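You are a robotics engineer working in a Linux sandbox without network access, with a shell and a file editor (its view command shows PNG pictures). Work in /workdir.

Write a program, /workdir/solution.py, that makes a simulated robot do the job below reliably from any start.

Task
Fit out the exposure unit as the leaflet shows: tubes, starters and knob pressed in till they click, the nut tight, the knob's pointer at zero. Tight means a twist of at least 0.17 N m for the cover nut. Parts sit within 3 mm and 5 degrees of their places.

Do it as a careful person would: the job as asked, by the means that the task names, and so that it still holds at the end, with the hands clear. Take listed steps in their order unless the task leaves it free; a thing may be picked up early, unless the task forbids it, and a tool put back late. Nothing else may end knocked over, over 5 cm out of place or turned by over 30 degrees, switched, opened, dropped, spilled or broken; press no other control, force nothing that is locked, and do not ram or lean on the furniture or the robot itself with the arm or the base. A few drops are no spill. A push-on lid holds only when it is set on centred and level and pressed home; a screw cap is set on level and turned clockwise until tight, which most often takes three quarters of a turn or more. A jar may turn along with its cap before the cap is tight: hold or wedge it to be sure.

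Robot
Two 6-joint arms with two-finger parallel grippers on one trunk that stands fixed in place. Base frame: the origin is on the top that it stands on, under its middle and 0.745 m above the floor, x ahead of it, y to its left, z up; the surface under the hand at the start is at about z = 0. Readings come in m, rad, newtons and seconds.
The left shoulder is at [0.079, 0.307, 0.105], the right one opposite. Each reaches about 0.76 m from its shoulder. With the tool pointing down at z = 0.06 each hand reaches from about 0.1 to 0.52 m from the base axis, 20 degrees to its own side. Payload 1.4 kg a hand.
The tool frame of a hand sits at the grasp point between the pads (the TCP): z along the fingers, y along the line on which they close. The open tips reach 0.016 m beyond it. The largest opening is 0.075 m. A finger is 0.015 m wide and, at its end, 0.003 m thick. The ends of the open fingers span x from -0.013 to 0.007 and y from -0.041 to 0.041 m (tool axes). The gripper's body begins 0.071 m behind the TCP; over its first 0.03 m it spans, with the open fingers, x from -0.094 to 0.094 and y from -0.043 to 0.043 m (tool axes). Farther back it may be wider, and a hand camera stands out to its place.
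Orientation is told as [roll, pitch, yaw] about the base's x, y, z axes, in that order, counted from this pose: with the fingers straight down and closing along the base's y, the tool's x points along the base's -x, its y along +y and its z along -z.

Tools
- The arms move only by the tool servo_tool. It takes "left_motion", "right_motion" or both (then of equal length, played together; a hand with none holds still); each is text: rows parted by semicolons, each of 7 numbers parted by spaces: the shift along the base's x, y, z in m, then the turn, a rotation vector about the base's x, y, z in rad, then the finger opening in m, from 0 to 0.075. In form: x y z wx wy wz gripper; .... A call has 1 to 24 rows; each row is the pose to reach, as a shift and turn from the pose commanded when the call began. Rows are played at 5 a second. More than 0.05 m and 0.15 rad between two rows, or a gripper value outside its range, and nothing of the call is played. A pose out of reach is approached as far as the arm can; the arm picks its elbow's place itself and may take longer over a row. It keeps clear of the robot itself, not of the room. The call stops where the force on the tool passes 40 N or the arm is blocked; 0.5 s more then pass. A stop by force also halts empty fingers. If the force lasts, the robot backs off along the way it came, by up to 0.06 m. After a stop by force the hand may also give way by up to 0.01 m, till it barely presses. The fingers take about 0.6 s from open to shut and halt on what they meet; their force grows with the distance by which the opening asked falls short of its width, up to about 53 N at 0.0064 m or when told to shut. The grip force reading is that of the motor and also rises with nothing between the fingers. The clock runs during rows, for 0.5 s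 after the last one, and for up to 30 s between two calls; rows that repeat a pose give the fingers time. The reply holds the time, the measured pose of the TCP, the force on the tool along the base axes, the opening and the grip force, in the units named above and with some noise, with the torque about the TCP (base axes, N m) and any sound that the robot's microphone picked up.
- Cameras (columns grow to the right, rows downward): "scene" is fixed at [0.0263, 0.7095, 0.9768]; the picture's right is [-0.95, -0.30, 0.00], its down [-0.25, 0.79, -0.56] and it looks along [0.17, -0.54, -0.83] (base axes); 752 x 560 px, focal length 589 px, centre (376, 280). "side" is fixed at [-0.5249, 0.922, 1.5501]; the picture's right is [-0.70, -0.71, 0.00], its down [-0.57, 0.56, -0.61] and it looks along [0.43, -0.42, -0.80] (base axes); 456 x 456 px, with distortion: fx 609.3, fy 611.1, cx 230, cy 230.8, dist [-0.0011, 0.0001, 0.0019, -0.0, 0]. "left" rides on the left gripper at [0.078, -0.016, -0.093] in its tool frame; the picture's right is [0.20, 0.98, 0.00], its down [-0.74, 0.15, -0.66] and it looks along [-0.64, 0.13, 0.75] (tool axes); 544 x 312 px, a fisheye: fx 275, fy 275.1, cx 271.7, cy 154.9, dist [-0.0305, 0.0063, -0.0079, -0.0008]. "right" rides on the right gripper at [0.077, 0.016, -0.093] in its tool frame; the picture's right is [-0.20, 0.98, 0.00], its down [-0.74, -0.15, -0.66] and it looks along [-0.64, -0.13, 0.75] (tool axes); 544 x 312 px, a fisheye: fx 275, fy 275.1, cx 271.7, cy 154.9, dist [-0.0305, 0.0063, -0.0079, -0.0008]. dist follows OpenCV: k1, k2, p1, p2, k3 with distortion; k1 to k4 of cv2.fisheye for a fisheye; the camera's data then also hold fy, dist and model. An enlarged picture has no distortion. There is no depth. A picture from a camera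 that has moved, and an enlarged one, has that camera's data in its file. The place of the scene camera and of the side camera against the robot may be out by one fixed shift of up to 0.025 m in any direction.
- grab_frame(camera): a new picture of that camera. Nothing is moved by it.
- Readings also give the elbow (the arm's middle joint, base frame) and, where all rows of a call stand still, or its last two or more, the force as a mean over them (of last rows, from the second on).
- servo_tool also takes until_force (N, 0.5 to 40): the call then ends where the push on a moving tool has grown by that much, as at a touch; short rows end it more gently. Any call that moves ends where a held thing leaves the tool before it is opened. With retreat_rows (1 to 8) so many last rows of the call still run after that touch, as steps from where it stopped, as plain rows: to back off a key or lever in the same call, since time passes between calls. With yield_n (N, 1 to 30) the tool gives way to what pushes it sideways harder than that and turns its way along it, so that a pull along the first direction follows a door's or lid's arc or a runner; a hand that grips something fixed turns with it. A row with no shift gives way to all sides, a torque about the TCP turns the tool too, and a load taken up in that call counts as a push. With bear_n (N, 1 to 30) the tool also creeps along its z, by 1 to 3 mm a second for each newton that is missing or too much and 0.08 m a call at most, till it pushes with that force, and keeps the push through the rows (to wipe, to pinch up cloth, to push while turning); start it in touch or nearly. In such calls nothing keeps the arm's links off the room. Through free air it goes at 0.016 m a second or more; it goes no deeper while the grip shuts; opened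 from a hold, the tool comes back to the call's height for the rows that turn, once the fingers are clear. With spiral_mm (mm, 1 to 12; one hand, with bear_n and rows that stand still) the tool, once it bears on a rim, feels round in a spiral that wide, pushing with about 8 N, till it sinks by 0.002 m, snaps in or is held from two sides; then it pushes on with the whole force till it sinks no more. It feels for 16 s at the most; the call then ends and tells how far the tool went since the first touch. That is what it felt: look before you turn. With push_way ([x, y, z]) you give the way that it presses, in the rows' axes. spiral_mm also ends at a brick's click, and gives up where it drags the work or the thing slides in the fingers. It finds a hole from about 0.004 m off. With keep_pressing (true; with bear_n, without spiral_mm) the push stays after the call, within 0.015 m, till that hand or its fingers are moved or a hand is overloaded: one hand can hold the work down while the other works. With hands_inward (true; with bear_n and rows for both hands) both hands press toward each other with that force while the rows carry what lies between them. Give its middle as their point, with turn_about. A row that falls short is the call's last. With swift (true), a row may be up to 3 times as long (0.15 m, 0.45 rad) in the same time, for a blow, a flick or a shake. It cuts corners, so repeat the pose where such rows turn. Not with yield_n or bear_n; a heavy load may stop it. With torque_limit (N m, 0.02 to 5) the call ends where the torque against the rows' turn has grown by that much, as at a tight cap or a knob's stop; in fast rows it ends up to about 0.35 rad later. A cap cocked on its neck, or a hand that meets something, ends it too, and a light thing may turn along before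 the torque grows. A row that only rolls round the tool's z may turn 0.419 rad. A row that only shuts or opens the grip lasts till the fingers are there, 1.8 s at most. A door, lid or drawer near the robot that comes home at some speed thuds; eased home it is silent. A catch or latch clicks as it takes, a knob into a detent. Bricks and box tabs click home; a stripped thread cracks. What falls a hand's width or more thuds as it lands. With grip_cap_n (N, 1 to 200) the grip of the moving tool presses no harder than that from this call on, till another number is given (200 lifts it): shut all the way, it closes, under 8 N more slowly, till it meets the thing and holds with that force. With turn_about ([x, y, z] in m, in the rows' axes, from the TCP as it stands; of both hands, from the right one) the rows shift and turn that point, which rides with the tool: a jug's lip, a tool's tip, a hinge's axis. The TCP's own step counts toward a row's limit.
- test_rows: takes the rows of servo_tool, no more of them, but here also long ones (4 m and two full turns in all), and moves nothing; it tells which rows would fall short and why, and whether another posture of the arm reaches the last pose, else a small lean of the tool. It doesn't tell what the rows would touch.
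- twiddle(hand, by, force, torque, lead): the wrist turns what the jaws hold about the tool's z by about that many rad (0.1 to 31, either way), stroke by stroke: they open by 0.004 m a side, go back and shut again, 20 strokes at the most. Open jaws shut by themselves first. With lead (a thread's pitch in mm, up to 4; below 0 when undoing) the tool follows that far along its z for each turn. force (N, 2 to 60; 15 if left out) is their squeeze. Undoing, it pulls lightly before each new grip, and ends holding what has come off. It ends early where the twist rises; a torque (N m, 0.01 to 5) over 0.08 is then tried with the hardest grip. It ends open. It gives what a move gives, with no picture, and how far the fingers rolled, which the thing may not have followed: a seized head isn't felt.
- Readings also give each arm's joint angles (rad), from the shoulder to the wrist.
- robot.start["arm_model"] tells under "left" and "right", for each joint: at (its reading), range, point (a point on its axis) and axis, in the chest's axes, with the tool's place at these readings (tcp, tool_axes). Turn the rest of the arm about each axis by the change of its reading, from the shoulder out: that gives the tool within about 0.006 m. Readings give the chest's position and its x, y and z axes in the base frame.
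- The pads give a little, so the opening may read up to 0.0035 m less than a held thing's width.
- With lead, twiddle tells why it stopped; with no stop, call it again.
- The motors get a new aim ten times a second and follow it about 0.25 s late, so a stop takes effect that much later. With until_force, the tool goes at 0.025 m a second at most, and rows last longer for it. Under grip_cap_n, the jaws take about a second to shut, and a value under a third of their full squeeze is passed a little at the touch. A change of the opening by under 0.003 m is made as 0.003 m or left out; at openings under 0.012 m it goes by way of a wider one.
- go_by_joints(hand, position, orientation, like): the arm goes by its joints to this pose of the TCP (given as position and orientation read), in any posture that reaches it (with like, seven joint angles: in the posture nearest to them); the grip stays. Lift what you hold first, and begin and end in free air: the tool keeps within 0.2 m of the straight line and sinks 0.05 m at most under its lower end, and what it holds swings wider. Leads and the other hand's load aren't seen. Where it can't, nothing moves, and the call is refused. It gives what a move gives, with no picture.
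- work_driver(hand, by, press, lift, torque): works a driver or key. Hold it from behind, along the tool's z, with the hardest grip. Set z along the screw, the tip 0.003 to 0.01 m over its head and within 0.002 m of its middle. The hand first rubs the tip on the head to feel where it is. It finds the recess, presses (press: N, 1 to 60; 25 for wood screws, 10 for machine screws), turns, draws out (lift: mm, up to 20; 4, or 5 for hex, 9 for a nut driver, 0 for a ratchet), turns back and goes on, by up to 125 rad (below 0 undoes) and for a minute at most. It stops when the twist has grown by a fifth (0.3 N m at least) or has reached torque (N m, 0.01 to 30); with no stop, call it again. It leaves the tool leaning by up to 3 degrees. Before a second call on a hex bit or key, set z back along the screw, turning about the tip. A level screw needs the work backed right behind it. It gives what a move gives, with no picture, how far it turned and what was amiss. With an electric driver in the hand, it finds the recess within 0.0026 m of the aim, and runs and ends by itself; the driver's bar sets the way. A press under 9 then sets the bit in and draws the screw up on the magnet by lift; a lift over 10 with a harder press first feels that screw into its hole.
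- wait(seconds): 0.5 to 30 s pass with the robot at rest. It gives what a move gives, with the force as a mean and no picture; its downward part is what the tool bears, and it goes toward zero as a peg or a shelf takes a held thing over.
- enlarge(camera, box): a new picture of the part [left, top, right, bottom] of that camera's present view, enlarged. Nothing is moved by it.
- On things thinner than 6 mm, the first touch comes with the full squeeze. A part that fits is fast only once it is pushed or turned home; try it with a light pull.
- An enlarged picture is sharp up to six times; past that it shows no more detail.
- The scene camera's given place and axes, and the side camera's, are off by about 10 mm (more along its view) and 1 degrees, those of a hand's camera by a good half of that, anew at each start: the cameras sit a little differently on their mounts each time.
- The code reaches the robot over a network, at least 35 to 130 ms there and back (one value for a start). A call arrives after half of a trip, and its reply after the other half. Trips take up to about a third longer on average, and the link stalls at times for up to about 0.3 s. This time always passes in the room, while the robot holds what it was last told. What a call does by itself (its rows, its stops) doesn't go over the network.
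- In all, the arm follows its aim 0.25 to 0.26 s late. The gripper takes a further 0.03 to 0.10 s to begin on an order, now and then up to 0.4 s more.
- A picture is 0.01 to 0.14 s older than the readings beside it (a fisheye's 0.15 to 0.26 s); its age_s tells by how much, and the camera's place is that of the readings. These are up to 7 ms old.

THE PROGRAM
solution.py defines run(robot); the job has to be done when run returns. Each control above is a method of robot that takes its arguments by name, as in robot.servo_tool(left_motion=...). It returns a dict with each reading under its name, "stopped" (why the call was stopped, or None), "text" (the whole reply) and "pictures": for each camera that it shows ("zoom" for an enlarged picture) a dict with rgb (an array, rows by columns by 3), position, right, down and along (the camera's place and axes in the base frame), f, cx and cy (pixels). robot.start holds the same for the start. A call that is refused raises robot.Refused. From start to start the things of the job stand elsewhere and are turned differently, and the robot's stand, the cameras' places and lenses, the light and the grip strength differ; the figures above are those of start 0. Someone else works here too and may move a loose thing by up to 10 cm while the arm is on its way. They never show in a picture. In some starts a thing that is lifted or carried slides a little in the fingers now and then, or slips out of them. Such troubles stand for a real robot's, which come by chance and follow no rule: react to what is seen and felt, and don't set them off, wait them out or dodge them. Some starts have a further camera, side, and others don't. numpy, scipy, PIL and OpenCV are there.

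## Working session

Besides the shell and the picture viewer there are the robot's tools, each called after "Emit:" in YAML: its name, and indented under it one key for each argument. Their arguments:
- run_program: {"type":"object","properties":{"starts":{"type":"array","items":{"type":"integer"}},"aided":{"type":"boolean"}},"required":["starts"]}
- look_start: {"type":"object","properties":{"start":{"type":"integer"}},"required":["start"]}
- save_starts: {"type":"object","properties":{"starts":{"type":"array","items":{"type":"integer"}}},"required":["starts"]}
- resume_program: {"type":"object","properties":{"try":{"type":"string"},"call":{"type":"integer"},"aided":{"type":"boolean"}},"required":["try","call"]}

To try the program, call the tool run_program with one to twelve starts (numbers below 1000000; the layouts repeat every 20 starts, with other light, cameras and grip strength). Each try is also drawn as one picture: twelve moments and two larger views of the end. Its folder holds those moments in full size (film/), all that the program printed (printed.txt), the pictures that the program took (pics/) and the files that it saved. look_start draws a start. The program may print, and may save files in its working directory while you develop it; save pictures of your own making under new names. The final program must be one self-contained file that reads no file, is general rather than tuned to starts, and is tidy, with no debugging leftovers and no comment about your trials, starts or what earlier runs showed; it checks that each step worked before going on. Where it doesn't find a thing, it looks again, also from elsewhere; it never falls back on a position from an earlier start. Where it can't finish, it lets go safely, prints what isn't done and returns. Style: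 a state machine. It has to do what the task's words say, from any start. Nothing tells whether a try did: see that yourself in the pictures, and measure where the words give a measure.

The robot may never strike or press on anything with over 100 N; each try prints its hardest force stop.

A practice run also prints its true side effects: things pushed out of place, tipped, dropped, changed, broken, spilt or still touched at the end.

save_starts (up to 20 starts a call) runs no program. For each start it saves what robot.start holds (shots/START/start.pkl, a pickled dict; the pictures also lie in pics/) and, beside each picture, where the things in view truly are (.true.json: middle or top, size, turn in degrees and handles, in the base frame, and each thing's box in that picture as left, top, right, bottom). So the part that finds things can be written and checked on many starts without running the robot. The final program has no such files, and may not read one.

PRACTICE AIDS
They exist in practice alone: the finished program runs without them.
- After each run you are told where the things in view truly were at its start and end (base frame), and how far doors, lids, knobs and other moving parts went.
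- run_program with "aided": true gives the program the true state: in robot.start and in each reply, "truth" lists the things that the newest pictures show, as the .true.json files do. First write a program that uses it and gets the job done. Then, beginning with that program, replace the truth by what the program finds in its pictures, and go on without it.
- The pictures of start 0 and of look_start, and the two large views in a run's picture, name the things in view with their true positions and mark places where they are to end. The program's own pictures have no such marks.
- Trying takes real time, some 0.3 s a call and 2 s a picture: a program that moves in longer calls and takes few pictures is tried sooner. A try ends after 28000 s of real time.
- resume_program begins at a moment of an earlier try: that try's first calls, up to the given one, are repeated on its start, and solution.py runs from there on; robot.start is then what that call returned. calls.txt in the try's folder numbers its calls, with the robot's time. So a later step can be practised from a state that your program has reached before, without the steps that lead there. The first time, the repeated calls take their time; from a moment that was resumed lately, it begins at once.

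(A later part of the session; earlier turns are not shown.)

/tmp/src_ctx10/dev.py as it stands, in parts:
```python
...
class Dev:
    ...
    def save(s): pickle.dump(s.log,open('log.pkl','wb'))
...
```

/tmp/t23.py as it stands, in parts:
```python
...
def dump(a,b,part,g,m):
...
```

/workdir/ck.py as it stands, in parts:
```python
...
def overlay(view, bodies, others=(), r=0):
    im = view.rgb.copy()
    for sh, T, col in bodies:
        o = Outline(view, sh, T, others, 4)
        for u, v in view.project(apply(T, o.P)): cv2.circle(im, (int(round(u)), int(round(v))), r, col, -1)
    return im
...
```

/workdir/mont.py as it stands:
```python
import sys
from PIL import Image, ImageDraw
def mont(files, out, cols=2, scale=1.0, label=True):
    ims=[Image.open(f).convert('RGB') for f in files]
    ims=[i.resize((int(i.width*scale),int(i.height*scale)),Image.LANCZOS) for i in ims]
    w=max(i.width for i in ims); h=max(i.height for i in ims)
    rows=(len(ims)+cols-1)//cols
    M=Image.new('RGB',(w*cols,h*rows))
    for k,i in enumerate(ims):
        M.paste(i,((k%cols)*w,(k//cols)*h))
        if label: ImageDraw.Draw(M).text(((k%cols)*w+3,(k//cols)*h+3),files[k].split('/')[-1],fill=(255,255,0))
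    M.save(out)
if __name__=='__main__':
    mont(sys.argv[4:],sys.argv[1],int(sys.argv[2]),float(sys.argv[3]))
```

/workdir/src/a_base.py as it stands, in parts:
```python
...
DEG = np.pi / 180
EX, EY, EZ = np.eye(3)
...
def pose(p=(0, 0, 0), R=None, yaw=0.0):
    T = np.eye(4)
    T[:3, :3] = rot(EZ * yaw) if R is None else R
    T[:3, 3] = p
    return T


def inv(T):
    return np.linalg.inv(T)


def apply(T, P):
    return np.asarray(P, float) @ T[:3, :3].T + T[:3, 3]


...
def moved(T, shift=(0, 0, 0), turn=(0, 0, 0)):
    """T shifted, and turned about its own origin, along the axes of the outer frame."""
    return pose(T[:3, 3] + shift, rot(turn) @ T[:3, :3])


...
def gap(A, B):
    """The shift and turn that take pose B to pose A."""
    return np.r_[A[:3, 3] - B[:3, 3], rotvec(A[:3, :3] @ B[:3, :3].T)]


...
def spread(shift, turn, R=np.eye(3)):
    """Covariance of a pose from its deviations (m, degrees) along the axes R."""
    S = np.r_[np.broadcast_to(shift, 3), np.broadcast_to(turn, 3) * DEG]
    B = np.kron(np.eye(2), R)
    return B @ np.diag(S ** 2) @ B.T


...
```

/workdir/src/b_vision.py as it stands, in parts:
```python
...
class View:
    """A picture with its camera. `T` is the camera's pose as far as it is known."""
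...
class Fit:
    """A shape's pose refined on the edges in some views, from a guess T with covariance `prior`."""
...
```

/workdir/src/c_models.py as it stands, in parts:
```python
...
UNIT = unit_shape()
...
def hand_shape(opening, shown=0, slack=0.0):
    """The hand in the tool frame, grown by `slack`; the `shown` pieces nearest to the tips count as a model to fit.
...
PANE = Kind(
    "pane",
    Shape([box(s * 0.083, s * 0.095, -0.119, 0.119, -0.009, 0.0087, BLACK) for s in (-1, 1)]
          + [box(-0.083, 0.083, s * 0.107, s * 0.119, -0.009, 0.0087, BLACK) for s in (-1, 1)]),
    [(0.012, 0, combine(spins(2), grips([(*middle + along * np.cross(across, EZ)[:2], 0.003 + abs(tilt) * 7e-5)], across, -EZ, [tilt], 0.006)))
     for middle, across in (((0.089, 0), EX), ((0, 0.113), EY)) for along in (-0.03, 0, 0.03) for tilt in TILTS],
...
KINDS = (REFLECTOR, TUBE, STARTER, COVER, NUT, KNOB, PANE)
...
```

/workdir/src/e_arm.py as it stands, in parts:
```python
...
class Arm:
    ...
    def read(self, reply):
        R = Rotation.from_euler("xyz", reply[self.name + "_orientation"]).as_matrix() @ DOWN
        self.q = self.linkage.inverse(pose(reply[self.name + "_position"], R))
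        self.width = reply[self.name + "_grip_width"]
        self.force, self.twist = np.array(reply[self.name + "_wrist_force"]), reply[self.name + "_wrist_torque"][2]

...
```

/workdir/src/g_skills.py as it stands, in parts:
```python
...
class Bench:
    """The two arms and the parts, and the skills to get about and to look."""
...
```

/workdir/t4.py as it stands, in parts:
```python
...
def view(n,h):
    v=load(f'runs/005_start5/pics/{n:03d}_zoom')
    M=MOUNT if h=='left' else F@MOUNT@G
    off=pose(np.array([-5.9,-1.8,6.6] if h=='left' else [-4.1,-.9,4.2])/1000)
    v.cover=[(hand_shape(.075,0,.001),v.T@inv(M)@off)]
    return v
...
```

View /tmp/m.png

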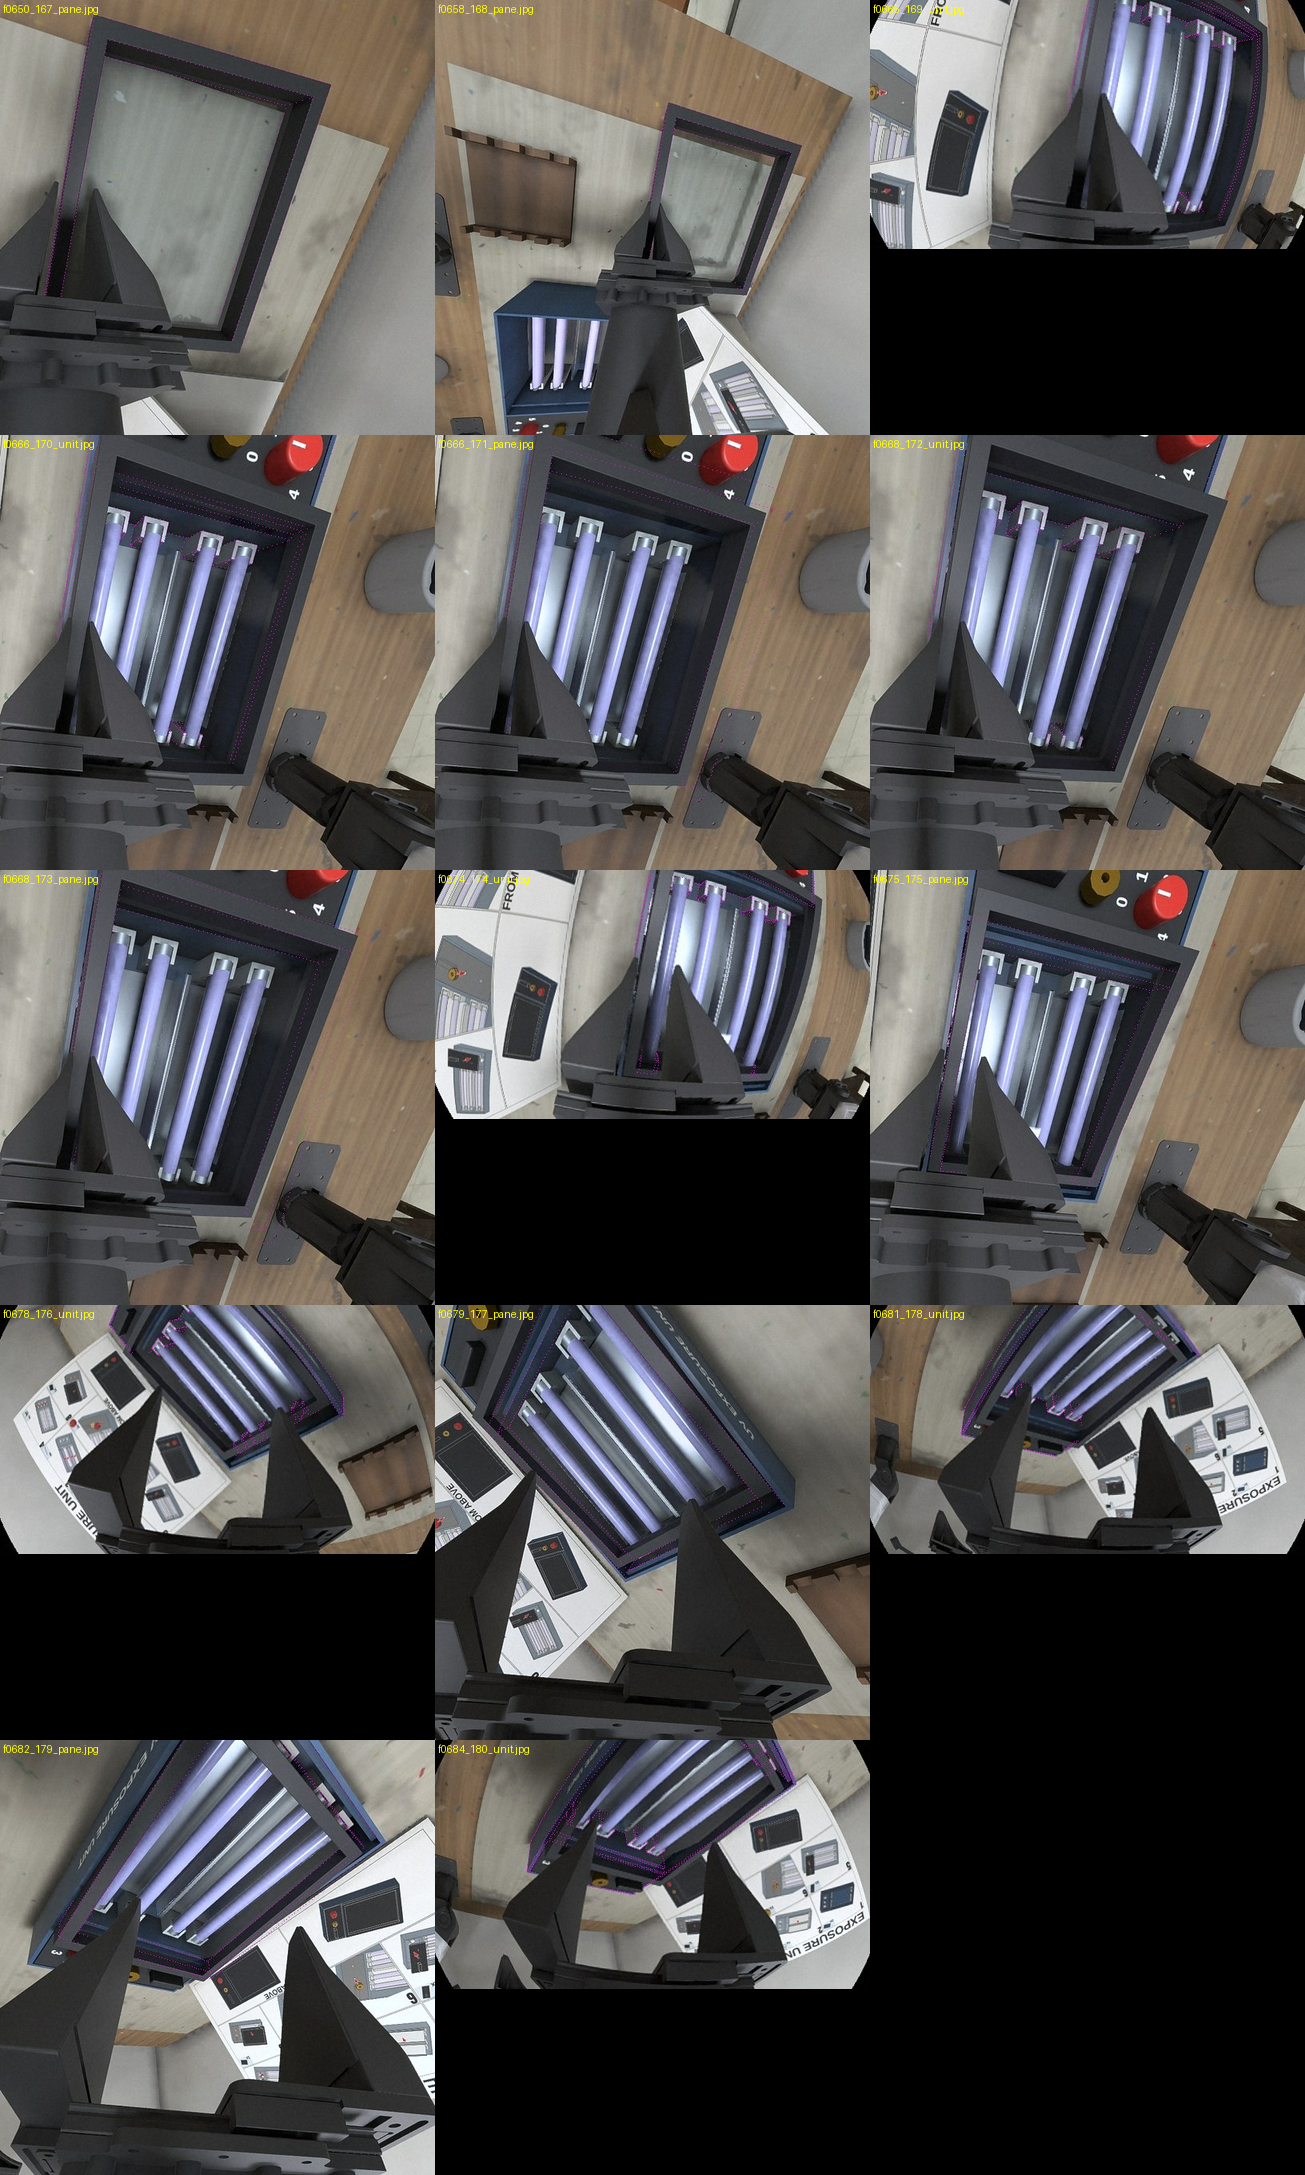

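```bash
cd /workdir; cat ck.py rp.py; ls runs/019_start0/pics | sed -n 1,5p; ls runs/019_start0/pics | tail -5; grep -h "HOLD" runs/019_start*/log.txt | wc -l; for d in runs/019_start*; do echo $d; grep -A12 "STATE fetch.*pane" $d/log.txt | grep -c x >/dev/null; awk '/STATE fetch.*pane/{p=1} p' $d/log.txt | grep "_pane sup\|HOLD\|GROPE\|SITS" | cut -c1-170 | head -12; done
```

```text
# offline: load a checkpoint with the present sources
import pickle, sys, glob, json, time, os
exec(''.join(open(f).read()+'\n\n' for f in sorted(glob.glob('/workdir/src/[a-z]_*.py'))))
from PIL import Image
np.set_printoptions(precision=4, suppress=True, linewidth=200)
SHARED = {('kind', i): k for i, k in enumerate(KINDS)}
SHARED.update({('seat', i, j): x for i, k in enumerate(KINDS) for j, x in enumerate(k.seats)})
def load_ck(path, robot=None):
    class U(pickle.Unpickler):
        def persistent_load(s, k): return robot if k == ('robot',) else globals()[k[1]] if k[0] == 'cls' else SHARED[k]
    return U(open(path, 'rb')).load()
def pic(f,g=1.0):
    d=json.load(open(f[:-4]+'.json')); d['rgb']=np.array(Image.open(f).convert('RGB')); return View(d,g)
class _R: pass
def gains_of(run,name,memo={}):
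    if (run,name) not in memo:
        r=_R(); r.start=pickle.load(open('/workdir/shots/%d/start.pkl'%int(run.split('start')[-1]),'rb')); memo[run,name]=Arm(r,name,[]).gains
    return memo[run,name]
def frames(run,last=10**9):
    return [k+1 for k,l in enumerate([l.split() for l in open(f'{run}/calls.txt') if l[0].isdigit()]) if l[3]=='grab_frame' and k<last]
def overlay(view, bodies, others=(), r=0):
    im = view.rgb.copy()
    for sh, T, col in bodies:
        o = Outline(view, sh, T, others, 4)
        for u, v in view.project(apply(T, o.P)): cv2.circle(im, (int(round(u)), int(round(v))), r, col, -1)
    return im
def view_at(run, n, job):
    """the grab_frame picture of call n with the calibration of job"""
    calls=[l.split() for l in open(f'{run}/calls.txt') if l[0].isdigit()]
    k=sum(c[3]=='grab_frame' for c in calls[:n]); assert calls[n-1][3]=='grab_frame', calls[n-1]
    files=sorted([f for f in glob.glob(f'{run}/pics/*.png') if f.endswith(('left.png','right.png')) and not os.path.basename(f).startswith('000')],key=lambda f:int(os.path.basename(f).split('_')[0]))
    f=files[k-1]; a=job.arms[f.endswith('right.png')]
    tr=[e for e in pickle.load(open(f'{run}/trace.pkl','rb')) if e['name']==a.name]
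    e=[e for e in tr if e['n']<n][-1]; nx=[e for e in tr if e['n']>n]
    a.q=e['q']; a.aim=nx[0]['aim0'] if nx else a.q.copy(); a.load=e['load']; a.width=float(re.search(a.name+r'_grip_width: (\S+)',e['text']).group(1))
    v=pic(f,a.gains if hasattr(a,"gains") else gains_of(run,a.name)); v.T=a.lens.T=a.tool@a.mount; v.cover=[(hand_shape(a.width,slack=0.001),a.tool)]
    return a,v
# replay a recorded run with the program that made it; HOOK file is exec'd in its namespace first
import sys, os, pickle, glob, json, re, ast
import numpy as np
from PIL import Image
class End(BaseException): pass
class Replay:
    class Refused(Exception): pass
    def __init__(s, run, last=10**9):
        s.run = run; s.start = pickle.load(open('/workdir/shots/%d/start.pkl' % int(run.split('start')[-1]), 'rb'))
        s.trace = {e['n']: e for e in pickle.load(open(run + '/trace.pkl', 'rb'))}
        s.files = sorted([f for f in glob.glob(run + '/pics/*.png') if not os.path.basename(f).startswith('000')], key=lambda f: int(os.path.basename(f).split('_')[0]))
        s.n = s.k = 0; s.last = last; s.warned = False
        s.calls = [l.split()[3] for l in open(run + '/calls.txt') if l[0].isdigit()]
    def step(s, name):
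        s.n += 1
        if s.n > s.last or s.n > len(s.calls): raise End
        if s.calls[s.n - 1] != name: print('DIVERGED', s.n, name); raise End
    def servo_tool(s, **kw):
        s.step('servo_tool'); e = s.trace[s.n]; r = dict(text=e['text'], stopped=e['stopped'])
        if kw != e['kw'] and not s.warned: print('differs from', s.n); s.warned = True
        for l in e['text'].split('\n'):
            k, _, v = l.partition(': ')
            try: r[k] = ast.literal_eval(v)
            except Exception: pass
        return r
    def pic(s, name):
        s.step(name); f = s.files[s.k]; s.k += 1
        d = json.load(open(f[:-4] + '.json')); d['rgb'] = np.array(Image.open(f).convert('RGB'))
        return dict(text='', stopped=None, pictures={f[:-4].split('_')[-1]: d})
    def grab_frame(s, **kw): return s.pic('grab_frame')
    def enlarge(s, **kw): return s.pic('enlarge')
if __name__ == '__main__':
    run = os.path.abspath(sys.argv[1]); hook = open(sys.argv[2]).read(); last = int(sys.argv[3]) if len(sys.argv) > 3 else 10**9
    out = '/tmp/rp/' + os.path.basename(run); os.makedirs(out, exist_ok=True); os.chdir(out)
    ns = dict(__name__='__main__', RUN=run); exec(open(run + '/solution.py').read(), ns); exec(hook, ns)
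    try: ns['run'](Replay(run, last))
    except End: pass
000_left.json
000_left.png
000_right.json
000_right.png
000_scene.json
995_right.png
997_right.json
997_right.png
998_right.json
998_right.png
544
runs/019_start0
[647]   fit f0647_166_pane sup 0.74 n 313 moved (0.7 -2.6 0.2)(0.1 -0.0 -0.2) pri (8.5 5.9 1.6) post (0.2 0.4 0.4)
[650]   fit f0650_167_pane sup 0.76 n 326 moved (-0.9 0.5 -0.3)(-0.0 -0.0 0.1) pri (3.7 3.0 1.2) post (0.2 0.5 0.5)
[658]   fit f0658_168_pane sup 0.87 n 149 moved (0.1 0.2 -0.1)(0.3 0.3 -0.3) pri (0.3 1.9 1.9) post (0.2 0.5 0.4)
[658]   HOLD (176.5 316.5 -11.5)(-2.4 0.1 2.2) grip (-0.1 0.4 1.1)(-0.4 -0.3 0.3) truth-est (-0.5 -1.5 -0.5) yaw -88.0 tilt 3
[666]   fit f0666_171_pane sup 0.28 n 287 moved (0.2 -2.2 -1.4)(-0.5 -0.8 1.2) pri (0.3 1.9 1.9) post (0.2 0.5 0.4)
[666]   HOLD (1.4 -2.6 32.1)(-0.6 -0.5 1.4) grip (0.1 -1.5 2.5)(-0.6 -0.8 -1.2) truth-est (0.6 -2.4 -13.1) yaw 90.0 tilt 4
[668]   fit f0668_173_pane sup 0.32 n 289 moved (0.2 -1.2 -0.7)(1.1 -0.5 0.5) pri (0.3 1.9 1.9) post (0.2 0.5 0.5)
[668]   HOLD (0.0 12.3 12.6)(-1.1 0.6 -0.4) grip (-0.1 10.3 8.4)(-2.0 -0.2 -0.1) truth-est (1.0 -15.3 -4.6) yaw 90.0 tilt 2
[670]   GROPE (-0.8 0.0 1.9)(0.3 0.3 0.1) F [-3.  -0.7 -3.6]
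[675]   fit f0675_175_pane sup 0.51 n 288 moved (0.1 6.3 0.5)(-5.4 -1.8 0.5) pri (3.0 3.0 3.0) post (0.3 0.5 0.7)
[679]   fit f0679_177_pane sup 0.46 n 288 moved (-0.2 5.2 -2.9)(-4.3 0.1 -0.0) pri (3.0 3.0 3.0) post (0.4 0.5 0.6)
[682]   fit f0682_179_pane sup 0.52 n 340 moved (-0.7 1.0 1.4)(-4.6 -1.0 -0.1) pri (3.0 3.0 3.0) post (0.6 0.2 1.0)
runs/019_start1
[672]   fit f0672_181_pane sup 0.63 n 359 moved (0.2 -0.9 0.4)(0.4 -0.1 0.0) pri (9.5 5.4 1.4) post (0.2 0.3 0.3)
[675]   fit f0675_182_pane sup 0.71 n 212 moved (-0.1 -0.5 -0.1)(0.0 0.1 0.1) pri (3.9 2.9 1.1) post (0.3 0.5 0.4)
[682]   fit f0682_183_pane sup 0.78 n 182 moved (-0.2 0.8 -0.3)(-0.0 0.2 0.0) pri (0.5 1.8 1.9) post (0.2 0.4 0.3)
[682]   HOLD (102.3 356.4 -6.6)(-2.0 0.3 12.3) grip (0.0 0.0 0.8)(0.1 -0.2 -0.0) truth-est (1.7 -2.4 -1.4) yaw 102.0 tilt 2
[688]   fit f0688_186_pane sup 0.64 n 209 moved (-0.0 -1.0 -0.3)(0.1 -0.3 -0.0) pri (0.3 1.9 1.9) post (0.2 0.4 0.3)
[688]   HOLD (-2.2 -1.1 30.9)(-0.1 0.5 -0.2) grip (-0.0 -0.2 0.8)(0.2 -0.3 0.0) truth-est (0.2 -0.9 -0.9) yaw -90.0 tilt 1
[690]   fit f0690_188_pane sup 0.47 n 183 moved (0.0 -0.7 -0.6)(0.0 -0.3 0.1) pri (0.3 1.9 1.9) post (0.2 0.5 0.4)
[690]   HOLD (2.5 4.4 14.5)(1.9 -1.9 0.0) grip (0.0 0.2 1.1)(0.2 -0.3 -0.1) truth-est (0.5 -1.4 -0.5) yaw -90.0 tilt 3
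[692]   GROPE (-0.4 0.5 3.0)(0.3 -0.1 0.1) F [-3.1  0.8 -2.2]
[697]   fit f0697_190_pane sup 0.53 n 375 moved (-0.4 -0.0 0.2)(-0.1 -0.2 -0.2) pri (3.0 3.0 3.0) post (0.2 0.4 0.4)
[697]   SITS True pane truth-est (0.0 -1.0 0.0) yaw -90.0 tilt 0
runs/019_start10
[620]   fit f0620_161_pane sup 0.73 n 180 moved (-0.4 -2.8 1.2)(0.7 -0.2 -0.3) pri (9.3 5.5 1.7) post (0.3 0.2 0.7)
[623]   fit f0623_162_pane sup 0.73 n 197 moved (-0.2 0.1 0.1)(0.0 0.1 0.1) pri (3.9 2.9 1.2) post (0.2 0.2 0.6)
[627]   fit f0627_163_pane sup 0.88 n 159 moved (-0.1 0.3 -0.6)(-0.1 0.3 0.0) pri (1.0 1.6 1.9) post (0.1 0.1 0.4)
[627]   HOLD (129.6 377.1 -2.2)(-0.1 0.1 30.7) grip (-0.1 -0.2 0.8)(0.1 -0.3 -0.0) truth-est (0.4 -1.1 -0.8) yaw -59.0 tilt 1
[631]   fit f0631_166_pane sup 0.69 n 159 moved (0.1 0.2 -0.6)(0.2 0.4 -0.0) pri (0.3 1.9 1.9) post (0.2 0.1 0.4)
[631]   HOLD (-1.0 0.2 28.0)(-0.1 0.6 0.3) grip (-0.1 -0.2 0.8)(-0.0 -0.4 0.0) truth-est (0.0 -0.2 0.0) yaw -90.0 tilt 0
[633]   fit f0633_168_pane sup 0.49 n 159 moved (0.1 0.3 -0.8)(0.1 0.5 -0.0) pri (0.3 1.9 1.9) post (0.2 0.1 0.4)
[633]   HOLD (-3.7 2.6 17.1)(1.6 1.9 -0.3) grip (-0.1 -0.2 1.0)(0.0 -0.5 0.0) truth-est (-0.3 0.4 -0.1) yaw -90.0 tilt 2
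[635]   GROPE (1.1 -0.6 4.0)(-0.2 -0.3 -0.1) F [ 2.9 -1.7 -0.7]
[640]   fit f0640_170_pane sup 0.59 n 188 moved (-0.3 0.1 3.1)(0.4 1.6 0.1) pri (3.0 3.1 3.0) post (0.3 0.1 1.0)
[640]   SITS True pane truth-est (1.0 -0.0 0.0) yaw -90.0 tilt 0
runs/019_start11
[658]   fit f0658_170_pane sup 0.80 n 195 moved (2.8 -3.6 -0.3)(0.1 -0.1 -0.3) pri (4.4 4.2 1.4) post (0.6 0.5 0.7)
[661]   fit f0661_171_pane sup 0.81 n 189 moved (-0.2 0.5 -0.3)(0.0 -0.0 0.0) pri (2.2 1.9 1.1) post (0.6 0.5 0.5)
[673]   fit f0673_172_pane sup 0.80 n 276 moved (3.7 -0.2 -2.5)(-1.4 0.7 0.3) pri (2.2 0.6 2.3) post (0.5 0.2 0.2)
[675]   GROPE (162.7 327.3 -47.2)(-0.1 0.2 0.0) F [-0.6  0.7  3.3]
[689]   fit f0689_174_pane sup 0.73 n 190 moved (0.4 -0.4 -0.1)(0.1 -0.1 -0.1) pri (4.2 4.1 1.4) post (0.4 0.4 0.5)
[692]   fit f0692_175_pane sup 0.77 n 192 moved (-0.4 0.3 -0.3)(-0.0 -0.1 0.1) pri (1.9 1.8 1.1) post (0.4 0.4 0.4)
[700]   fit f0700_176_pane sup 0.80 n 257 moved (-1.3 0.2 -1.8)(-0.7 0.8 0.4) pri (2.2 0.3 2.2) post (0.3 0.2 0.2)
[702]   GROPE (165.3 329.1 -47.0)(0.0 -0.4 0.3) F [-0.4  0.2  2.4]
[714]   fit f0714_178_pane sup 0.75 n 192 moved (0.5 0.4 -0.2)(0.1 -0.1 0.1) pri (4.2 4.1 1.4) post (0.4 0.4 0.5)
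[717]   fit f0717_179_pane sup 0.76 n 189 moved (-0.1 0.2 0.1)(0.1 0.0 0.1) pri (1.9 1.7 1.1) post (0.4 0.4 0.4)
[725]   fit f0725_180_pane sup 0.87 n 157 moved (-0.9 0.1 -1.4)(-0.6 0.2 0.4) pri (2.2 0.3 2.2) post (0.5 0.2 0.3)
[725]   HOLD (168.1 329.3 -3.7)(-1.1 -0.5 0.4) grip (-2.6 0.1 1.2)(-0.6 1.1 -0.4) truth-est (0.9 -0.3 -0.3) yaw 91.0 tilt 1
runs/019_start12
[751]   fit f0751_183_pane sup 0.67 n 197 moved (-1.8 -1.4 0.1)(-0.1 0.2 0.1) pri (5.3 4.4 1.5) post (0.1 0.3 0.6)
[754]   fit f0754_184_pane sup 0.74 n 193 moved (0.6 0.1 0.0)(0.1 -0.1 -0.0) pri (3.0 2.2 1.1) post (0.1 0.2 0.5)
[759]   fit f0759_185_pane sup 0.87 n 164 moved (-0.4 0.3 0.2)(0.3 -0.0 -0.1) pri (1.7 0.8 1.9) post (0.1 0.2 0.3)
[759]   HOLD (127.6 368.5 -3.9)(-0.6 0.4 66.6) grip (-0.1 0.3 -0.6)(-0.3 0.3 0.1) truth-est (-0.6 -1.5 -1.1) yaw -23.0 tilt 1
[763]   fit f0763_188_pane sup 0.69 n 163 moved (0.1 0.4 -0.1)(0.1 -0.1 -0.1) pri (0.3 1.9 1.9) post (0.2 0.1 0.4)
[763]   HOLD (-1.7 -0.1 28.8)(0.0 0.5 -0.0) grip (-0.1 0.3 -0.3)(-0.3 0.1 0.1) truth-est (0.7 0.1 -0.8) yaw -90.0 tilt 0
[765]   fit f0765_190_pane sup 0.45 n 148 moved (0.2 0.4 -0.1)(0.1 0.1 -0.1) pri (0.3 1.9 1.9) post (0.2 0.2 0.4)
[765]   HOLD (-2.3 5.2 15.6)(1.4 2.3 0.1) grip (-0.2 0.3 -0.3)(-0.3 -0.1 0.1) truth-est (-0.7 -0.2 0.4) yaw -90.0 tilt 2
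[767]   GROPE (0.7 0.3 4.0)(0.1 0.1 -0.1) F [ 2.2 -2.   0.7]
[772]   fit f0772_192_pane sup 0.58 n 178 moved (-0.3 0.8 1.7)(0.3 0.8 0.1) pri (3.0 3.1 3.0) post (0.3 0.1 0.8)
[772]   SITS True pane truth-est (1.0 1.0 0.0) yaw -90.0 tilt 0
runs/019_start13
[657]   fit f0657_178_pane sup 0.63 n 194 moved (-1.3 0.4 -0.4)(-0.1 0.2 -0.1) pri (9.4 5.9 1.5) post (0.2 0.4 0.8)
[660]   fit f0660_179_pane sup 0.62 n 211 moved (0.0 0.1 -0.1)(0.1 0.0 -0.2) pri (3.9 3.1 1.1) post (0.2 0.3 0.6)
[664]   fit f0664_180_pane sup 0.73 n 163 moved (0.2 0.0 -0.2)(-0.0 0.0 -0.1) pri (1.7 1.0 2.0) post (0.1 0.2 0.4)
[664]   HOLD (141.0 333.9 -4.2)(0.2 0.4 76.4) grip (0.1 -1.1 0.2)(-0.5 0.0 0.1) truth-est (0.0 -0.9 0.2) yaw -13.0 tilt 0
[670]   fit f0670_183_pane sup 0.57 n 163 moved (0.1 -0.5 -0.6)(0.1 0.1 -0.1) pri (0.6 1.9 2.0) post (0.3 0.2 0.5)
[670]   HOLD (-3.6 -2.4 30.1)(-0.1 0.5 0.3) grip (0.1 -1.4 0.6)(-0.4 0.1 0.1) truth-est (2.6 0.4 -0.1) yaw -90.0 tilt 0
[672]   fit f0672_185_pane sup 0.51 n 161 moved (0.1 0.5 -0.7)(0.9 0.3 0.0) pri (0.6 1.9 2.0) post (0.3 0.1 0.5)
[672]   HOLD (-2.9 5.1 15.5)(2.5 2.0 -0.1) grip (0.1 -0.5 0.7)(0.4 0.3 -0.0) truth-est (1.9 -0.1 -0.5) yaw -90.0 tilt 2
[674]   GROPE (-0.9 -0.8 4.3)(-0.1 0.1 -0.1) F [ 1.2 -2.2 -0.2]
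[679]   fit f0679_187_pane sup 0.48 n 170 moved (-0.1 0.8 0.9)(2.4 2.6 0.1) pri (3.0 3.0 3.0) post (0.6 0.2 1.5)
[679]   SITS True pane truth-est (1.0 -1.0 0.0) yaw -90.0 tilt 0
runs/019_start17
[792]   fit f0792_183_pane sup 0.72 n 200 moved (2.0 -1.4 0.8)(0.1 -0.1 -0.1) pri (4.4 4.1 1.3) post (0.1 0.3 0.6)
[795]   fit f0795_184_pane sup 0.70 n 177 moved (-0.4 0.2 -0.1)(0.1 0.1 0.1) pri (2.3 1.8 1.0) post (0.2 0.3 0.5)
[800]   fit f0800_185_pane sup 0.82 n 141 moved (-0.2 0.1 -0.6)(-0.1 -0.1 -0.0) pri (2.2 0.3 2.2) post (0.2 0.2 0.3)
[800]   HOLD (82.3 295.4 -3.7)(0.1 0.2 -0.2) grip (0.2 0.1 0.4)(-0.1 0.2 -0.0) truth-est (-0.3 -0.4 -0.3) yaw -90.0 tilt 0
[804]   fit f0804_188_pane sup 0.60 n 142 moved (-0.3 -0.1 -0.5)(-0.2 0.1 0.1) pri (2.2 0.3 2.2) post (0.2 0.2 0.4)
[804]   HOLD (-0.7 -0.6 29.5)(-0.2 0.2 0.2) grip (0.0 -0.1 0.3)(-0.2 0.3 -0.1) truth-est (0.7 0.6 -0.5) yaw -90.0 tilt 0
[806]   fit f0806_190_pane sup 0.39 n 141 moved (-0.4 -0.0 -0.9)(-0.3 0.1 0.1) pri (2.2 0.3 2.2) post (0.2 0.2 0.4)
[806]   HOLD (-5.5 -5.5 15.1)(-2.0 2.1 -0.1) grip (-0.0 -0.0 0.7)(-0.3 0.3 -0.1) truth-est (0.5 0.5 -0.1) yaw -90.0 tilt 3
[808]   GROPE (0.8 1.4 3.1)(-0.0 -0.3 0.2) F [ 3.  -0.2 -0.4]
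[813]   fit f0813_192_pane sup 0.56 n 190 moved (-0.4 0.0 2.3)(-0.9 0.8 0.1) pri (3.0 3.0 3.0) post (0.1 0.4 0.9)
[813]   SITS True pane truth-est (1.0 1.0 0.0) yaw -90.0 tilt 0
runs/019_start18
[1423]   fit f1423_203_pane sup 0.71 n 261 moved (-0.4 -2.5 -0.1)(0.1 0.1 -0.2) pri (6.2 4.6 1.3) post (0.2 0.9 0.5)
[1426]   fit f1426_204_pane sup 0.71 n 298 moved (-0.2 0.2 -0.2)(0.1 0.2 0.0) pri (3.4 2.5 1.0) post (0.1 0.9 0.5)
[1430]   fit f1430_205_pane sup 0.86 n 217 moved (-0.1 -0.4 -0.4)(0.2 0.1 -0.1) pri (0.6 1.9 2.0) post (0.1 0.6 0.4)
[1430]   HOLD (78.7 296.6 -5.8)(0.5 1.1 -0.1) grip (0.1 1.6 0.8)(0.1 -0.1 0.1) truth-est (-0.7 -1.6 -0.2) yaw -90.0 tilt 1
[1436]   fit f1436_208_pane sup 0.71 n 207 moved (0.0 -0.1 -2.6)(-2.3 -0.4 -0.0) pri (0.6 1.9 2.0) post (0.1 0.6 0.5)
[1436]   HOLD (0.2 -0.8 27.6)(-2.2 -0.3 0.1) grip (-0.0 1.3 3.0)(-2.0 -0.4 0.0) truth-est (-0.2 0.8 -0.6) yaw 90.0 tilt 2
[1438]   fit f1438_210_pane sup 0.73 n 211 moved (0.1 -0.1 -2.8)(-2.3 -0.5 -0.1) pri (0.7 1.9 2.0) post (0.1 0.6 0.6)
[1438]   HOLD (5.1 -2.9 15.6)(-1.1 -2.5 -0.2) grip (0.0 1.2 3.1)(-2.0 -0.5 0.0) truth-est (-0.1 0.9 -0.6) yaw 90.0 tilt 3
[1440]   GROPE (-0.2 0.5 2.6)(0.1 0.4 -0.0) F [-3.7  1.4 -3.1]
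[1445]   fit f1445_212_pane sup 0.40 n 266 moved (-0.2 0.7 -0.1)(0.1 -0.0 -0.0) pri (3.0 3.0 3.0) post (0.2 1.1 0.7)
[1445]   SITS True pane truth-est (-1.0 1.0 0.0) yaw 90.0 tilt 0
runs/019_start2
[721]   fit f0721_177_pane sup 0.67 n 309 moved (1.2 -3.0 -1.1)(0.1 0.1 -0.4) pri (4.6 4.3 1.6) post (0.3 0.3 0.4)
[724]   fit f0724_178_pane sup 0.78 n 321 moved (-0.2 1.1 -0.3)(0.0 -0.1 0.1) pri (2.5 2.0 1.2) post (0.2 0.3 0.3)
[732]   fit f0732_179_pane sup 0.82 n 288 moved (-1.2 -1.0 -0.4)(-0.7 0.5 -0.7) pri (1.6 1.7 2.4) post (0.2 0.3 0.2)
[732]   HOLD (159.0 340.5 -6.1)(1.5 0.3 32.3) grip (0.8 -0.2 0.8)(-0.3 0.5 0.7) truth-est (2.0 -0.5 0.1) yaw -57.0 tilt 2
[737]   fit f0737_182_pane sup 0.65 n 289 moved (-1.2 -0.2 -0.8)(-0.1 0.9 -0.5) pri (2.2 0.7 2.4) post (0.3 0.2 0.2)
[737]   HOLD (0.4 -0.5 27.8)(0.2 0.3 -0.4) grip (1.1 -0.2 1.2)(-0.1 0.6 0.5) truth-est (-0.4 0.5 0.2) yaw -90.0 tilt 0
[739]   fit f0739_184_pane sup 0.69 n 290 moved (-1.0 -0.1 -0.9)(-0.1 0.8 -0.4) pri (2.2 0.7 2.4) post (0.3 0.2 0.2)
[739]   HOLD (-1.6 5.0 18.2)(1.7 1.3 0.3) grip (1.3 -0.1 1.3)(-0.1 0.5 0.5) truth-est (-0.4 -0.0 0.8) yaw -90.0 tilt 2
[741]   GROPE (-0.4 -1.1 2.2)(0.2 -0.1 -0.2) F [ 3.1 -1.1 -1.8]
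[746]   fit f0746_186_pane sup 0.49 n 285 moved (-1.4 2.3 -2.7)(0.2 1.9 0.1) pri (3.0 3.0 3.0) post (0.8 0.4 0.8)
[746]   SITS True pane truth-est (0.0 1.0 0.0) yaw -90.0 tilt 0
runs/019_start3
[683]   fit f0683_176_pane sup 0.78 n 198 moved (0.1 -1.5 0.0)(0.2 -0.0 -0.1) pri (4.4 4.1 1.4) post (0.4 0.5 0.7)
[686]   fit f0686_177_pane sup 0.79 n 206 moved (0.1 0.1 -0.0)(-0.0 -0.0 0.0) pri (2.2 1.8 1.1) post (0.4 0.5 0.6)
[694]   fit f0694_178_pane sup 0.88 n 169 moved (1.3 0.4 0.3)(-0.1 -0.2 -0.1) pri (2.3 0.5 2.4) post (0.4 0.3 0.4)
[694]   HOLD (124.0 353.0 -7.6)(-1.0 -0.1 20.6) grip (3.7 -0.0 0.0)(-0.2 -0.7 0.1) truth-est (0.0 -1.0 -0.4) yaw -69.0 tilt 1
[698]   fit f0698_181_pane sup 0.73 n 170 moved (1.2 -0.0 0.1)(-0.2 -0.1 0.0) pri (2.2 0.6 2.4) post (0.5 0.3 0.4)
[698]   HOLD (-1.1 1.0 27.2)(-0.4 0.3 0.3) grip (3.5 -0.0 0.2)(-0.2 -0.6 -0.0) truth-est (0.1 0.0 -0.2) yaw -90.0 tilt 1
[700]   fit f0700_183_pane sup 0.55 n 170 moved (1.0 -0.1 -0.2)(-0.3 0.1 -0.1) pri (2.2 0.7 2.4) post (0.6 0.3 0.5)
[700]   HOLD (-3.5 -4.2 17.1)(-1.9 1.8 -0.2) grip (3.4 -0.1 0.5)(-0.3 -0.4 0.1) truth-est (0.5 0.2 -0.1) yaw -90.0 tilt 3
[702]   GROPE (0.9 0.9 3.0)(0.0 0.0 -0.2) F [ 1.9 -0.1 -0.3]
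[707]   fit f0707_185_pane sup 0.67 n 168 moved (0.4 0.3 0.2)(-0.1 -0.0 -0.3) pri (3.0 3.0 3.0) post (0.8 0.6 1.0)
[707]   SITS True pane truth-est (1.0 1.0 0.0) yaw -90.0 tilt 0
runs/019_start5
[744]   fit f0744_178_pane sup 0.69 n 198 moved (0.2 -1.0 1.6)(0.4 -0.3 0.1) pri (4.5 4.2 1.4) post (0.4 0.3 0.6)
[747]   fit f0747_179_pane sup 0.70 n 205 moved (1.5 -0.4 0.0)(-0.0 -0.1 -0.2) pri (2.4 1.9 1.1) post (0.4 0.3 0.5)
[766]   fit f0766_181_pane sup 0.72 n 197 moved (0.2 -0.7 0.8)(0.4 -0.3 0.2) pri (4.2 4.1 1.4) post (0.6 0.4 0.7)
[769]   fit f0769_182_pane sup 0.75 n 200 moved (0.4 -0.7 0.4)(0.1 -0.1 0.1) pri (2.0 1.8 1.2) post (0.6 0.4 0.5)
[773]   fit f0773_183_pane sup 0.84 n 172 moved (-0.3 0.2 -1.0)(-0.5 0.1 -0.2) pri (2.0 1.1 2.4) post (0.6 0.3 0.4)
[773]   HOLD (154.7 353.8 -5.4)(-0.3 0.3 -16.5) grip (-0.1 0.1 1.9)(-0.5 -0.0 0.2) truth-est (-0.7 -0.8 -0.6) yaw -107.0 tilt 1
[778]   fit f0778_186_pane sup 0.73 n 172 moved (-0.5 -0.0 -1.3)(-0.6 0.1 0.0) pri (2.2 0.6 2.4) post (0.6 0.3 0.4)
[778]   HOLD (-0.0 -1.8 30.1)(-0.0 0.1 0.0) grip (-0.3 -0.0 2.1)(-0.6 0.0 -0.0) truth-est (-1.0 -0.2 0.9) yaw -90.0 tilt 0
[780]   fit f0780_188_pane sup 0.57 n 172 moved (-0.8 0.0 -1.5)(-0.6 0.3 0.2) pri (2.2 0.6 2.3) post (0.7 0.3 0.5)
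[780]   HOLD (-6.1 -4.5 13.3)(-1.4 3.0 -0.1) grip (-0.5 0.1 2.4)(-0.6 0.3 -0.1) truth-est (0.1 -0.5 0.7) yaw -91.0 tilt 3
[782]   GROPE (0.4 -0.5 2.9)(-0.1 -0.1 0.1) F [ 2.5 -0.6 -1.7]
[787]   fit f0787_190_pane sup 0.59 n 171 moved (-0.7 0.2 0.3)(-0.1 0.1 -0.0) pri (3.0 3.0 3.0) post (0.8 0.6 1.0)
runs/019_start8
[641]   fit f0641_163_pane sup 0.67 n 200 moved (-1.2 -0.4 -0.4)(-0.1 0.2 0.0) pri (5.3 4.5 1.4) post (0.3 0.3 0.7)
[644]   fit f0644_164_pane sup 0.71 n 199 moved (1.2 -1.9 -0.4)(-0.0 -0.1 -0.2) pri (3.0 2.2 1.1) post (0.3 0.3 0.5)
[649]   fit f0649_165_pane sup 0.80 n 164 moved (-0.3 0.4 -0.3)(0.0 -0.0 -0.1) pri (1.9 1.2 2.2) post (0.2 0.2 0.4)
[649]   HOLD (163.0 341.3 -4.6)(-1.2 0.1 -30.4) grip (0.6 -0.2 0.4)(-0.0 -0.0 0.1) truth-est (0.0 -0.3 0.6) yaw -120.0 tilt 1
[654]   fit f0654_168_pane sup 0.64 n 166 moved (-0.6 -0.1 -0.4)(-0.1 0.2 -0.0) pri (2.2 0.3 2.2) post (0.3 0.2 0.4)
[654]   HOLD (0.2 -1.9 28.3)(-0.3 0.1 0.2) grip (0.7 0.1 0.5)(0.1 -0.2 0.0) truth-est (-0.2 -0.1 -0.3) yaw -90.0 tilt 0
[656]   fit f0656_170_pane sup 0.50 n 165 moved (-0.9 -0.1 -0.7)(-0.2 0.6 -0.2) pri (2.2 0.3 2.2) post (0.2 0.2 0.4)
[656]   HOLD (-6.5 -1.7 14.2)(-1.7 2.9 -0.0) grip (1.0 0.1 0.9)(0.1 -0.6 0.2) truth-est (0.5 -0.3 -0.2) yaw -90.0 tilt 3
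[658]   GROPE (-0.0 0.5 2.6)(-0.2 -0.1 0.3) F [ 2.5 -1.3 -2.3]
[663]   fit f0663_172_pane sup 0.54 n 157 moved (-0.8 -0.3 2.4)(0.3 1.5 0.3) pri (3.0 3.0 3.0) post (0.4 0.5 0.9)
[663]   SITS True pane truth-est (0.0 0.0 0.0) yaw -90.0 tilt 0
```

```bash
cd /workdir; cat > /tmp/h1.py <<'EOF'
_sh = Bench.see_held
def see_held(self, arm, view):
    if arm.held.kind is PANE:
        pickle.dump((view.rgb, view.T, view.f, view.c, view.k, arm.tool, arm.taken, arm.width, [(p.kind.name, p.T) for p in self.parts if p is not arm.held], self.board), open('/tmp/held_%d.pkl' % STATE['n'], 'wb'))
    return _sh(self, arm, view)
Bench.see_held = see_held
_sp = Bench.see_part
def see_part(self, arm, part):
    return _sp(self, arm, part)
EOF
time python3 rp.py runs/019_start0 /tmp/h1.py 684; ls /tmp/held_*
```

```text
Setback: the pane does not sit in its place.
/tmp/held_658.pkl
/tmp/held_666.pkl
/tmp/held_668.pkl
real	2m48.366s
user	2m53.211s
sys	0m2.847s
```

```bash
cd /workdir; cat > /tmp/a1.py <<'EOF'
exec(open('/workdir/ck.py').read())
def load(n):
    rgb,T,f,c,k,tool,taken,width,parts,board=pickle.load(open('/tmp/held_%d.pkl'%n,'rb'))
    v=View(dict(rgb=rgb,position=T[:3,3],right=T[:3,0],down=T[:3,1],along=T[:3,2],f=f[0],cx=c[0]+.5,cy=c[1]+.5))
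    v.cover=[(hand_shape(width,slack=0.001),tool)]
    K={k.name:k for k in KINDS}
    return v,tool,taken,width,[(UNIT,pose())]+[(K[n].shape,T) for n,T in parts]
for n in (658,666,668):
    v,tool,taken,width,others=load(n)
    T=tool@taken; res=[]
    rng=np.random.default_rng(0)
    piv=tool@pose(0.01*EZ)
    for i in range(150):
        rail=T[:3,1]
        Tn=moved(piv,rng.normal(0,0.002,3)*(1,1,1),rail*rng.uniform(-12,12)*DEG+tool[:3,1]*rng.normal(0,3)*DEG)@inv(piv)@T
        f=Fit([v],PANE.shape,Tn,spread(0.005,5),others,widths=(8,5,3,1.5,1))
        res.append((f.support,f.T))
    res.sort(key=lambda e:-e[0])
    print(n,'width',width)
    for s,Tn in res[:4]:
        g=gap(Tn,T); print('  %.2f'%s,g[:3]*1000,g[3:]/DEG, 'at grip', (apply(Tn@inv(T),piv[:3,3])-piv[:3,3])*1000)
    Image.fromarray(overlay(v,[(PANE.shape,res[0][1],(255,0,255))],others)).save('/tmp/o%d.png'%n)
EOF
python3 /tmp/a1.py; python3 mont.py /tmp/m.png 2 1.3 /tmp/o666.png /tmp/o668.png; grep -n "grip_width\|grip_force" /dev/null; python3 - <<'EOF'
import pickle,re
tr=pickle.load(open('/workdir/runs/019_start0/trace.pkl','rb'))
for e in tr:
    if 655<e['n']<673: print(e['n'],e['name'],re.findall(r'left_(?:grip_width|grip_force|position|wrist_force|wrist_torque): [^\n]*',e['text']), len(e['kw'].get(e['name']+'_motion','').split(';')))
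EOF
```

```text
658 width 0.0116
  0.87 [ 0.1695  0.5193 -0.2202] [ 0.2311  0.246  -0.3488] at grip [0.1804 1.0359 0.1513]
  0.87 [ 0.1584  0.4497 -0.1579] [ 0.2471  0.274  -0.339 ] at grip [0.1728 0.9494 0.2564]
  0.87 [ 0.1632  0.4629 -0.1716] [ 0.2484  0.2716 -0.3384] at grip [0.1774 0.9613 0.239 ]
  0.87 [ 0.1745  0.6157 -0.323 ] [ 0.22    0.1934 -0.3663] at grip [ 0.1788  1.1609 -0.0326]
666 width 0.0116
  0.58 [  0.4251  -4.5532 -13.9978] [ 1.5304 -4.2009  0.3064] at grip [-0.2401 -4.3215 -7.498 ]
  0.58 [  0.4467  -4.5929 -14.0258] [ 1.5456 -4.1722  0.2856] at grip [-0.2123 -4.3951 -7.5708]
  0.58 [  0.4302  -4.5213 -13.9826] [ 1.5199 -4.2077  0.3127] at grip [-0.2364 -4.2782 -7.4722]
  0.57 [  0.4323  -4.6121 -14.0636] [ 1.5419 -4.1586  0.2871] at grip [-0.2238 -4.4112 -7.6295]
668 width 0.0116
  0.61 [ -0.9176   7.9743 -11.8464] [-3.0141 -3.3032  1.8343] at grip [-1.361  11.2233 -6.7242]
  0.60 [ -0.9248   7.9781 -11.8518] [-3.0184 -3.3047  1.8394] at grip [-1.3685 11.2356 -6.7275]
  0.60 [ -0.9245   7.9524 -11.8985] [-3.017  -3.2743  1.8284] at grip [-1.3626 11.1916 -6.8207]
  0.59 [ -0.0989   7.9922 -10.3702] [-2.754  -3.8806  1.4544] at grip [-0.6421 10.6377 -4.3405]
656 left ['left_position: [0.4241, 0.452, 0.0299]', 'left_wrist_force: [-0.7, 2.4, 5.2]', 'left_wrist_torque: [-0.46, -0.02, -0.07]', 'left_grip_width: 0.0118', 'left_grip_force: 52.9'] 3
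657 left ['left_position: [0.4228, 0.4465, 0.0673]', 'left_wrist_force: [-0.7, -0.2, -4.5]', 'left_wrist_torque: [0.05, 0.15, 0.0]', 'left_grip_width: 0.0116', 'left_grip_force: 53.0'] 9
659 left ['left_position: [0.4236, 0.4448, 0.1862]', 'left_wrist_force: [-1.0, -0.5, -4.5]', 'left_wrist_torque: [-0.04, 0.15, 0.02]', 'left_grip_width: 0.0116', 'left_grip_force: 53.1'] 11
660 left ['left_position: [0.2782, 0.2066, 0.1759]', 'left_wrist_force: [2.9, -1.4, -0.6]', 'left_wrist_torque: [-0.19, -0.02, -0.03]', 'left_grip_width: 0.0116', 'left_grip_force: 53.4'] 24
661 left ['left_position: [0.2763, 0.2032, 0.1748]', 'left_wrist_force: [2.8, -1.3, -0.9]', 'left_wrist_torque: [-0.21, -0.01, -0.03]', 'left_grip_width: 0.0116', 'left_grip_force: 52.8'] 4
662 left ['left_position: [0.4172, 0.1455, 0.156]', 'left_wrist_force: [-3.6, 0.7, -3.3]', 'left_wrist_torque: [0.05, -0.18, -0.05]', 'left_grip_width: 0.0116', 'left_grip_force: 52.7'] 24
663 left ['left_position: [0.4243, 0.1459, 0.1556]', 'left_wrist_force: [-3.4, -0.1, -3.6]', 'left_wrist_torque: [0.09, -0.16, -0.04]', 'left_grip_width: 0.0116', 'left_grip_force: 52.9'] 5
664 left ['left_position: [0.4234, 0.1449, 0.1097]', 'left_wrist_force: [0.1, -0.2, -1.1]', 'left_wrist_torque: [0.07, -0.17, 0.0]', 'left_grip_width: 0.0116', 'left_grip_force: 52.8'] 8
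667 left ['left_position: [0.4209, 0.1455, 0.0954]', 'left_wrist_force: [0.4, 0.4, -0.4]', 'left_wrist_torque: [-0.14, 0.03, 0.09]', 'left_grip_width: 0.0116', 'left_grip_force: 53.2'] 7
669 left ['left_position: [0.4195, 0.1322, 0.088]', 'left_wrist_force: [-3.3, 0.1, -2.3]', 'left_wrist_torque: [0.09, -0.17, 0.05]', 'left_grip_width: 0.0116', 'left_grip_force: 53.4'] 24
670 left ['left_position: [0.4207, 0.1358, 0.0854]', 'left_wrist_force: [-3.0, -0.7, -3.6]', 'left_wrist_torque: [0.04, -0.2, 0.06]', 'left_grip_width: 0.0116', 'left_grip_force: 53.5'] 8
671 left ['left_position: [0.4208, 0.1354, 0.0851]', 'left_wrist_force: [-1.1, 0.5, -1.0]', 'left_wrist_torque: [-0.12, -0.03, -0.03]', 'left_grip_width: 0.0116', 'left_grip_force: 52.8'] 3
672 left ['left_position: [0.4211, 0.1358, 0.0852]', 'left_wrist_force: [-0.9, -0.3, -0.2]', 'left_wrist_torque: [0.02, 0.01, 0.02]', 'left_grip_width: 0.0236', 'left_grip_force: 0.0'] 3
```

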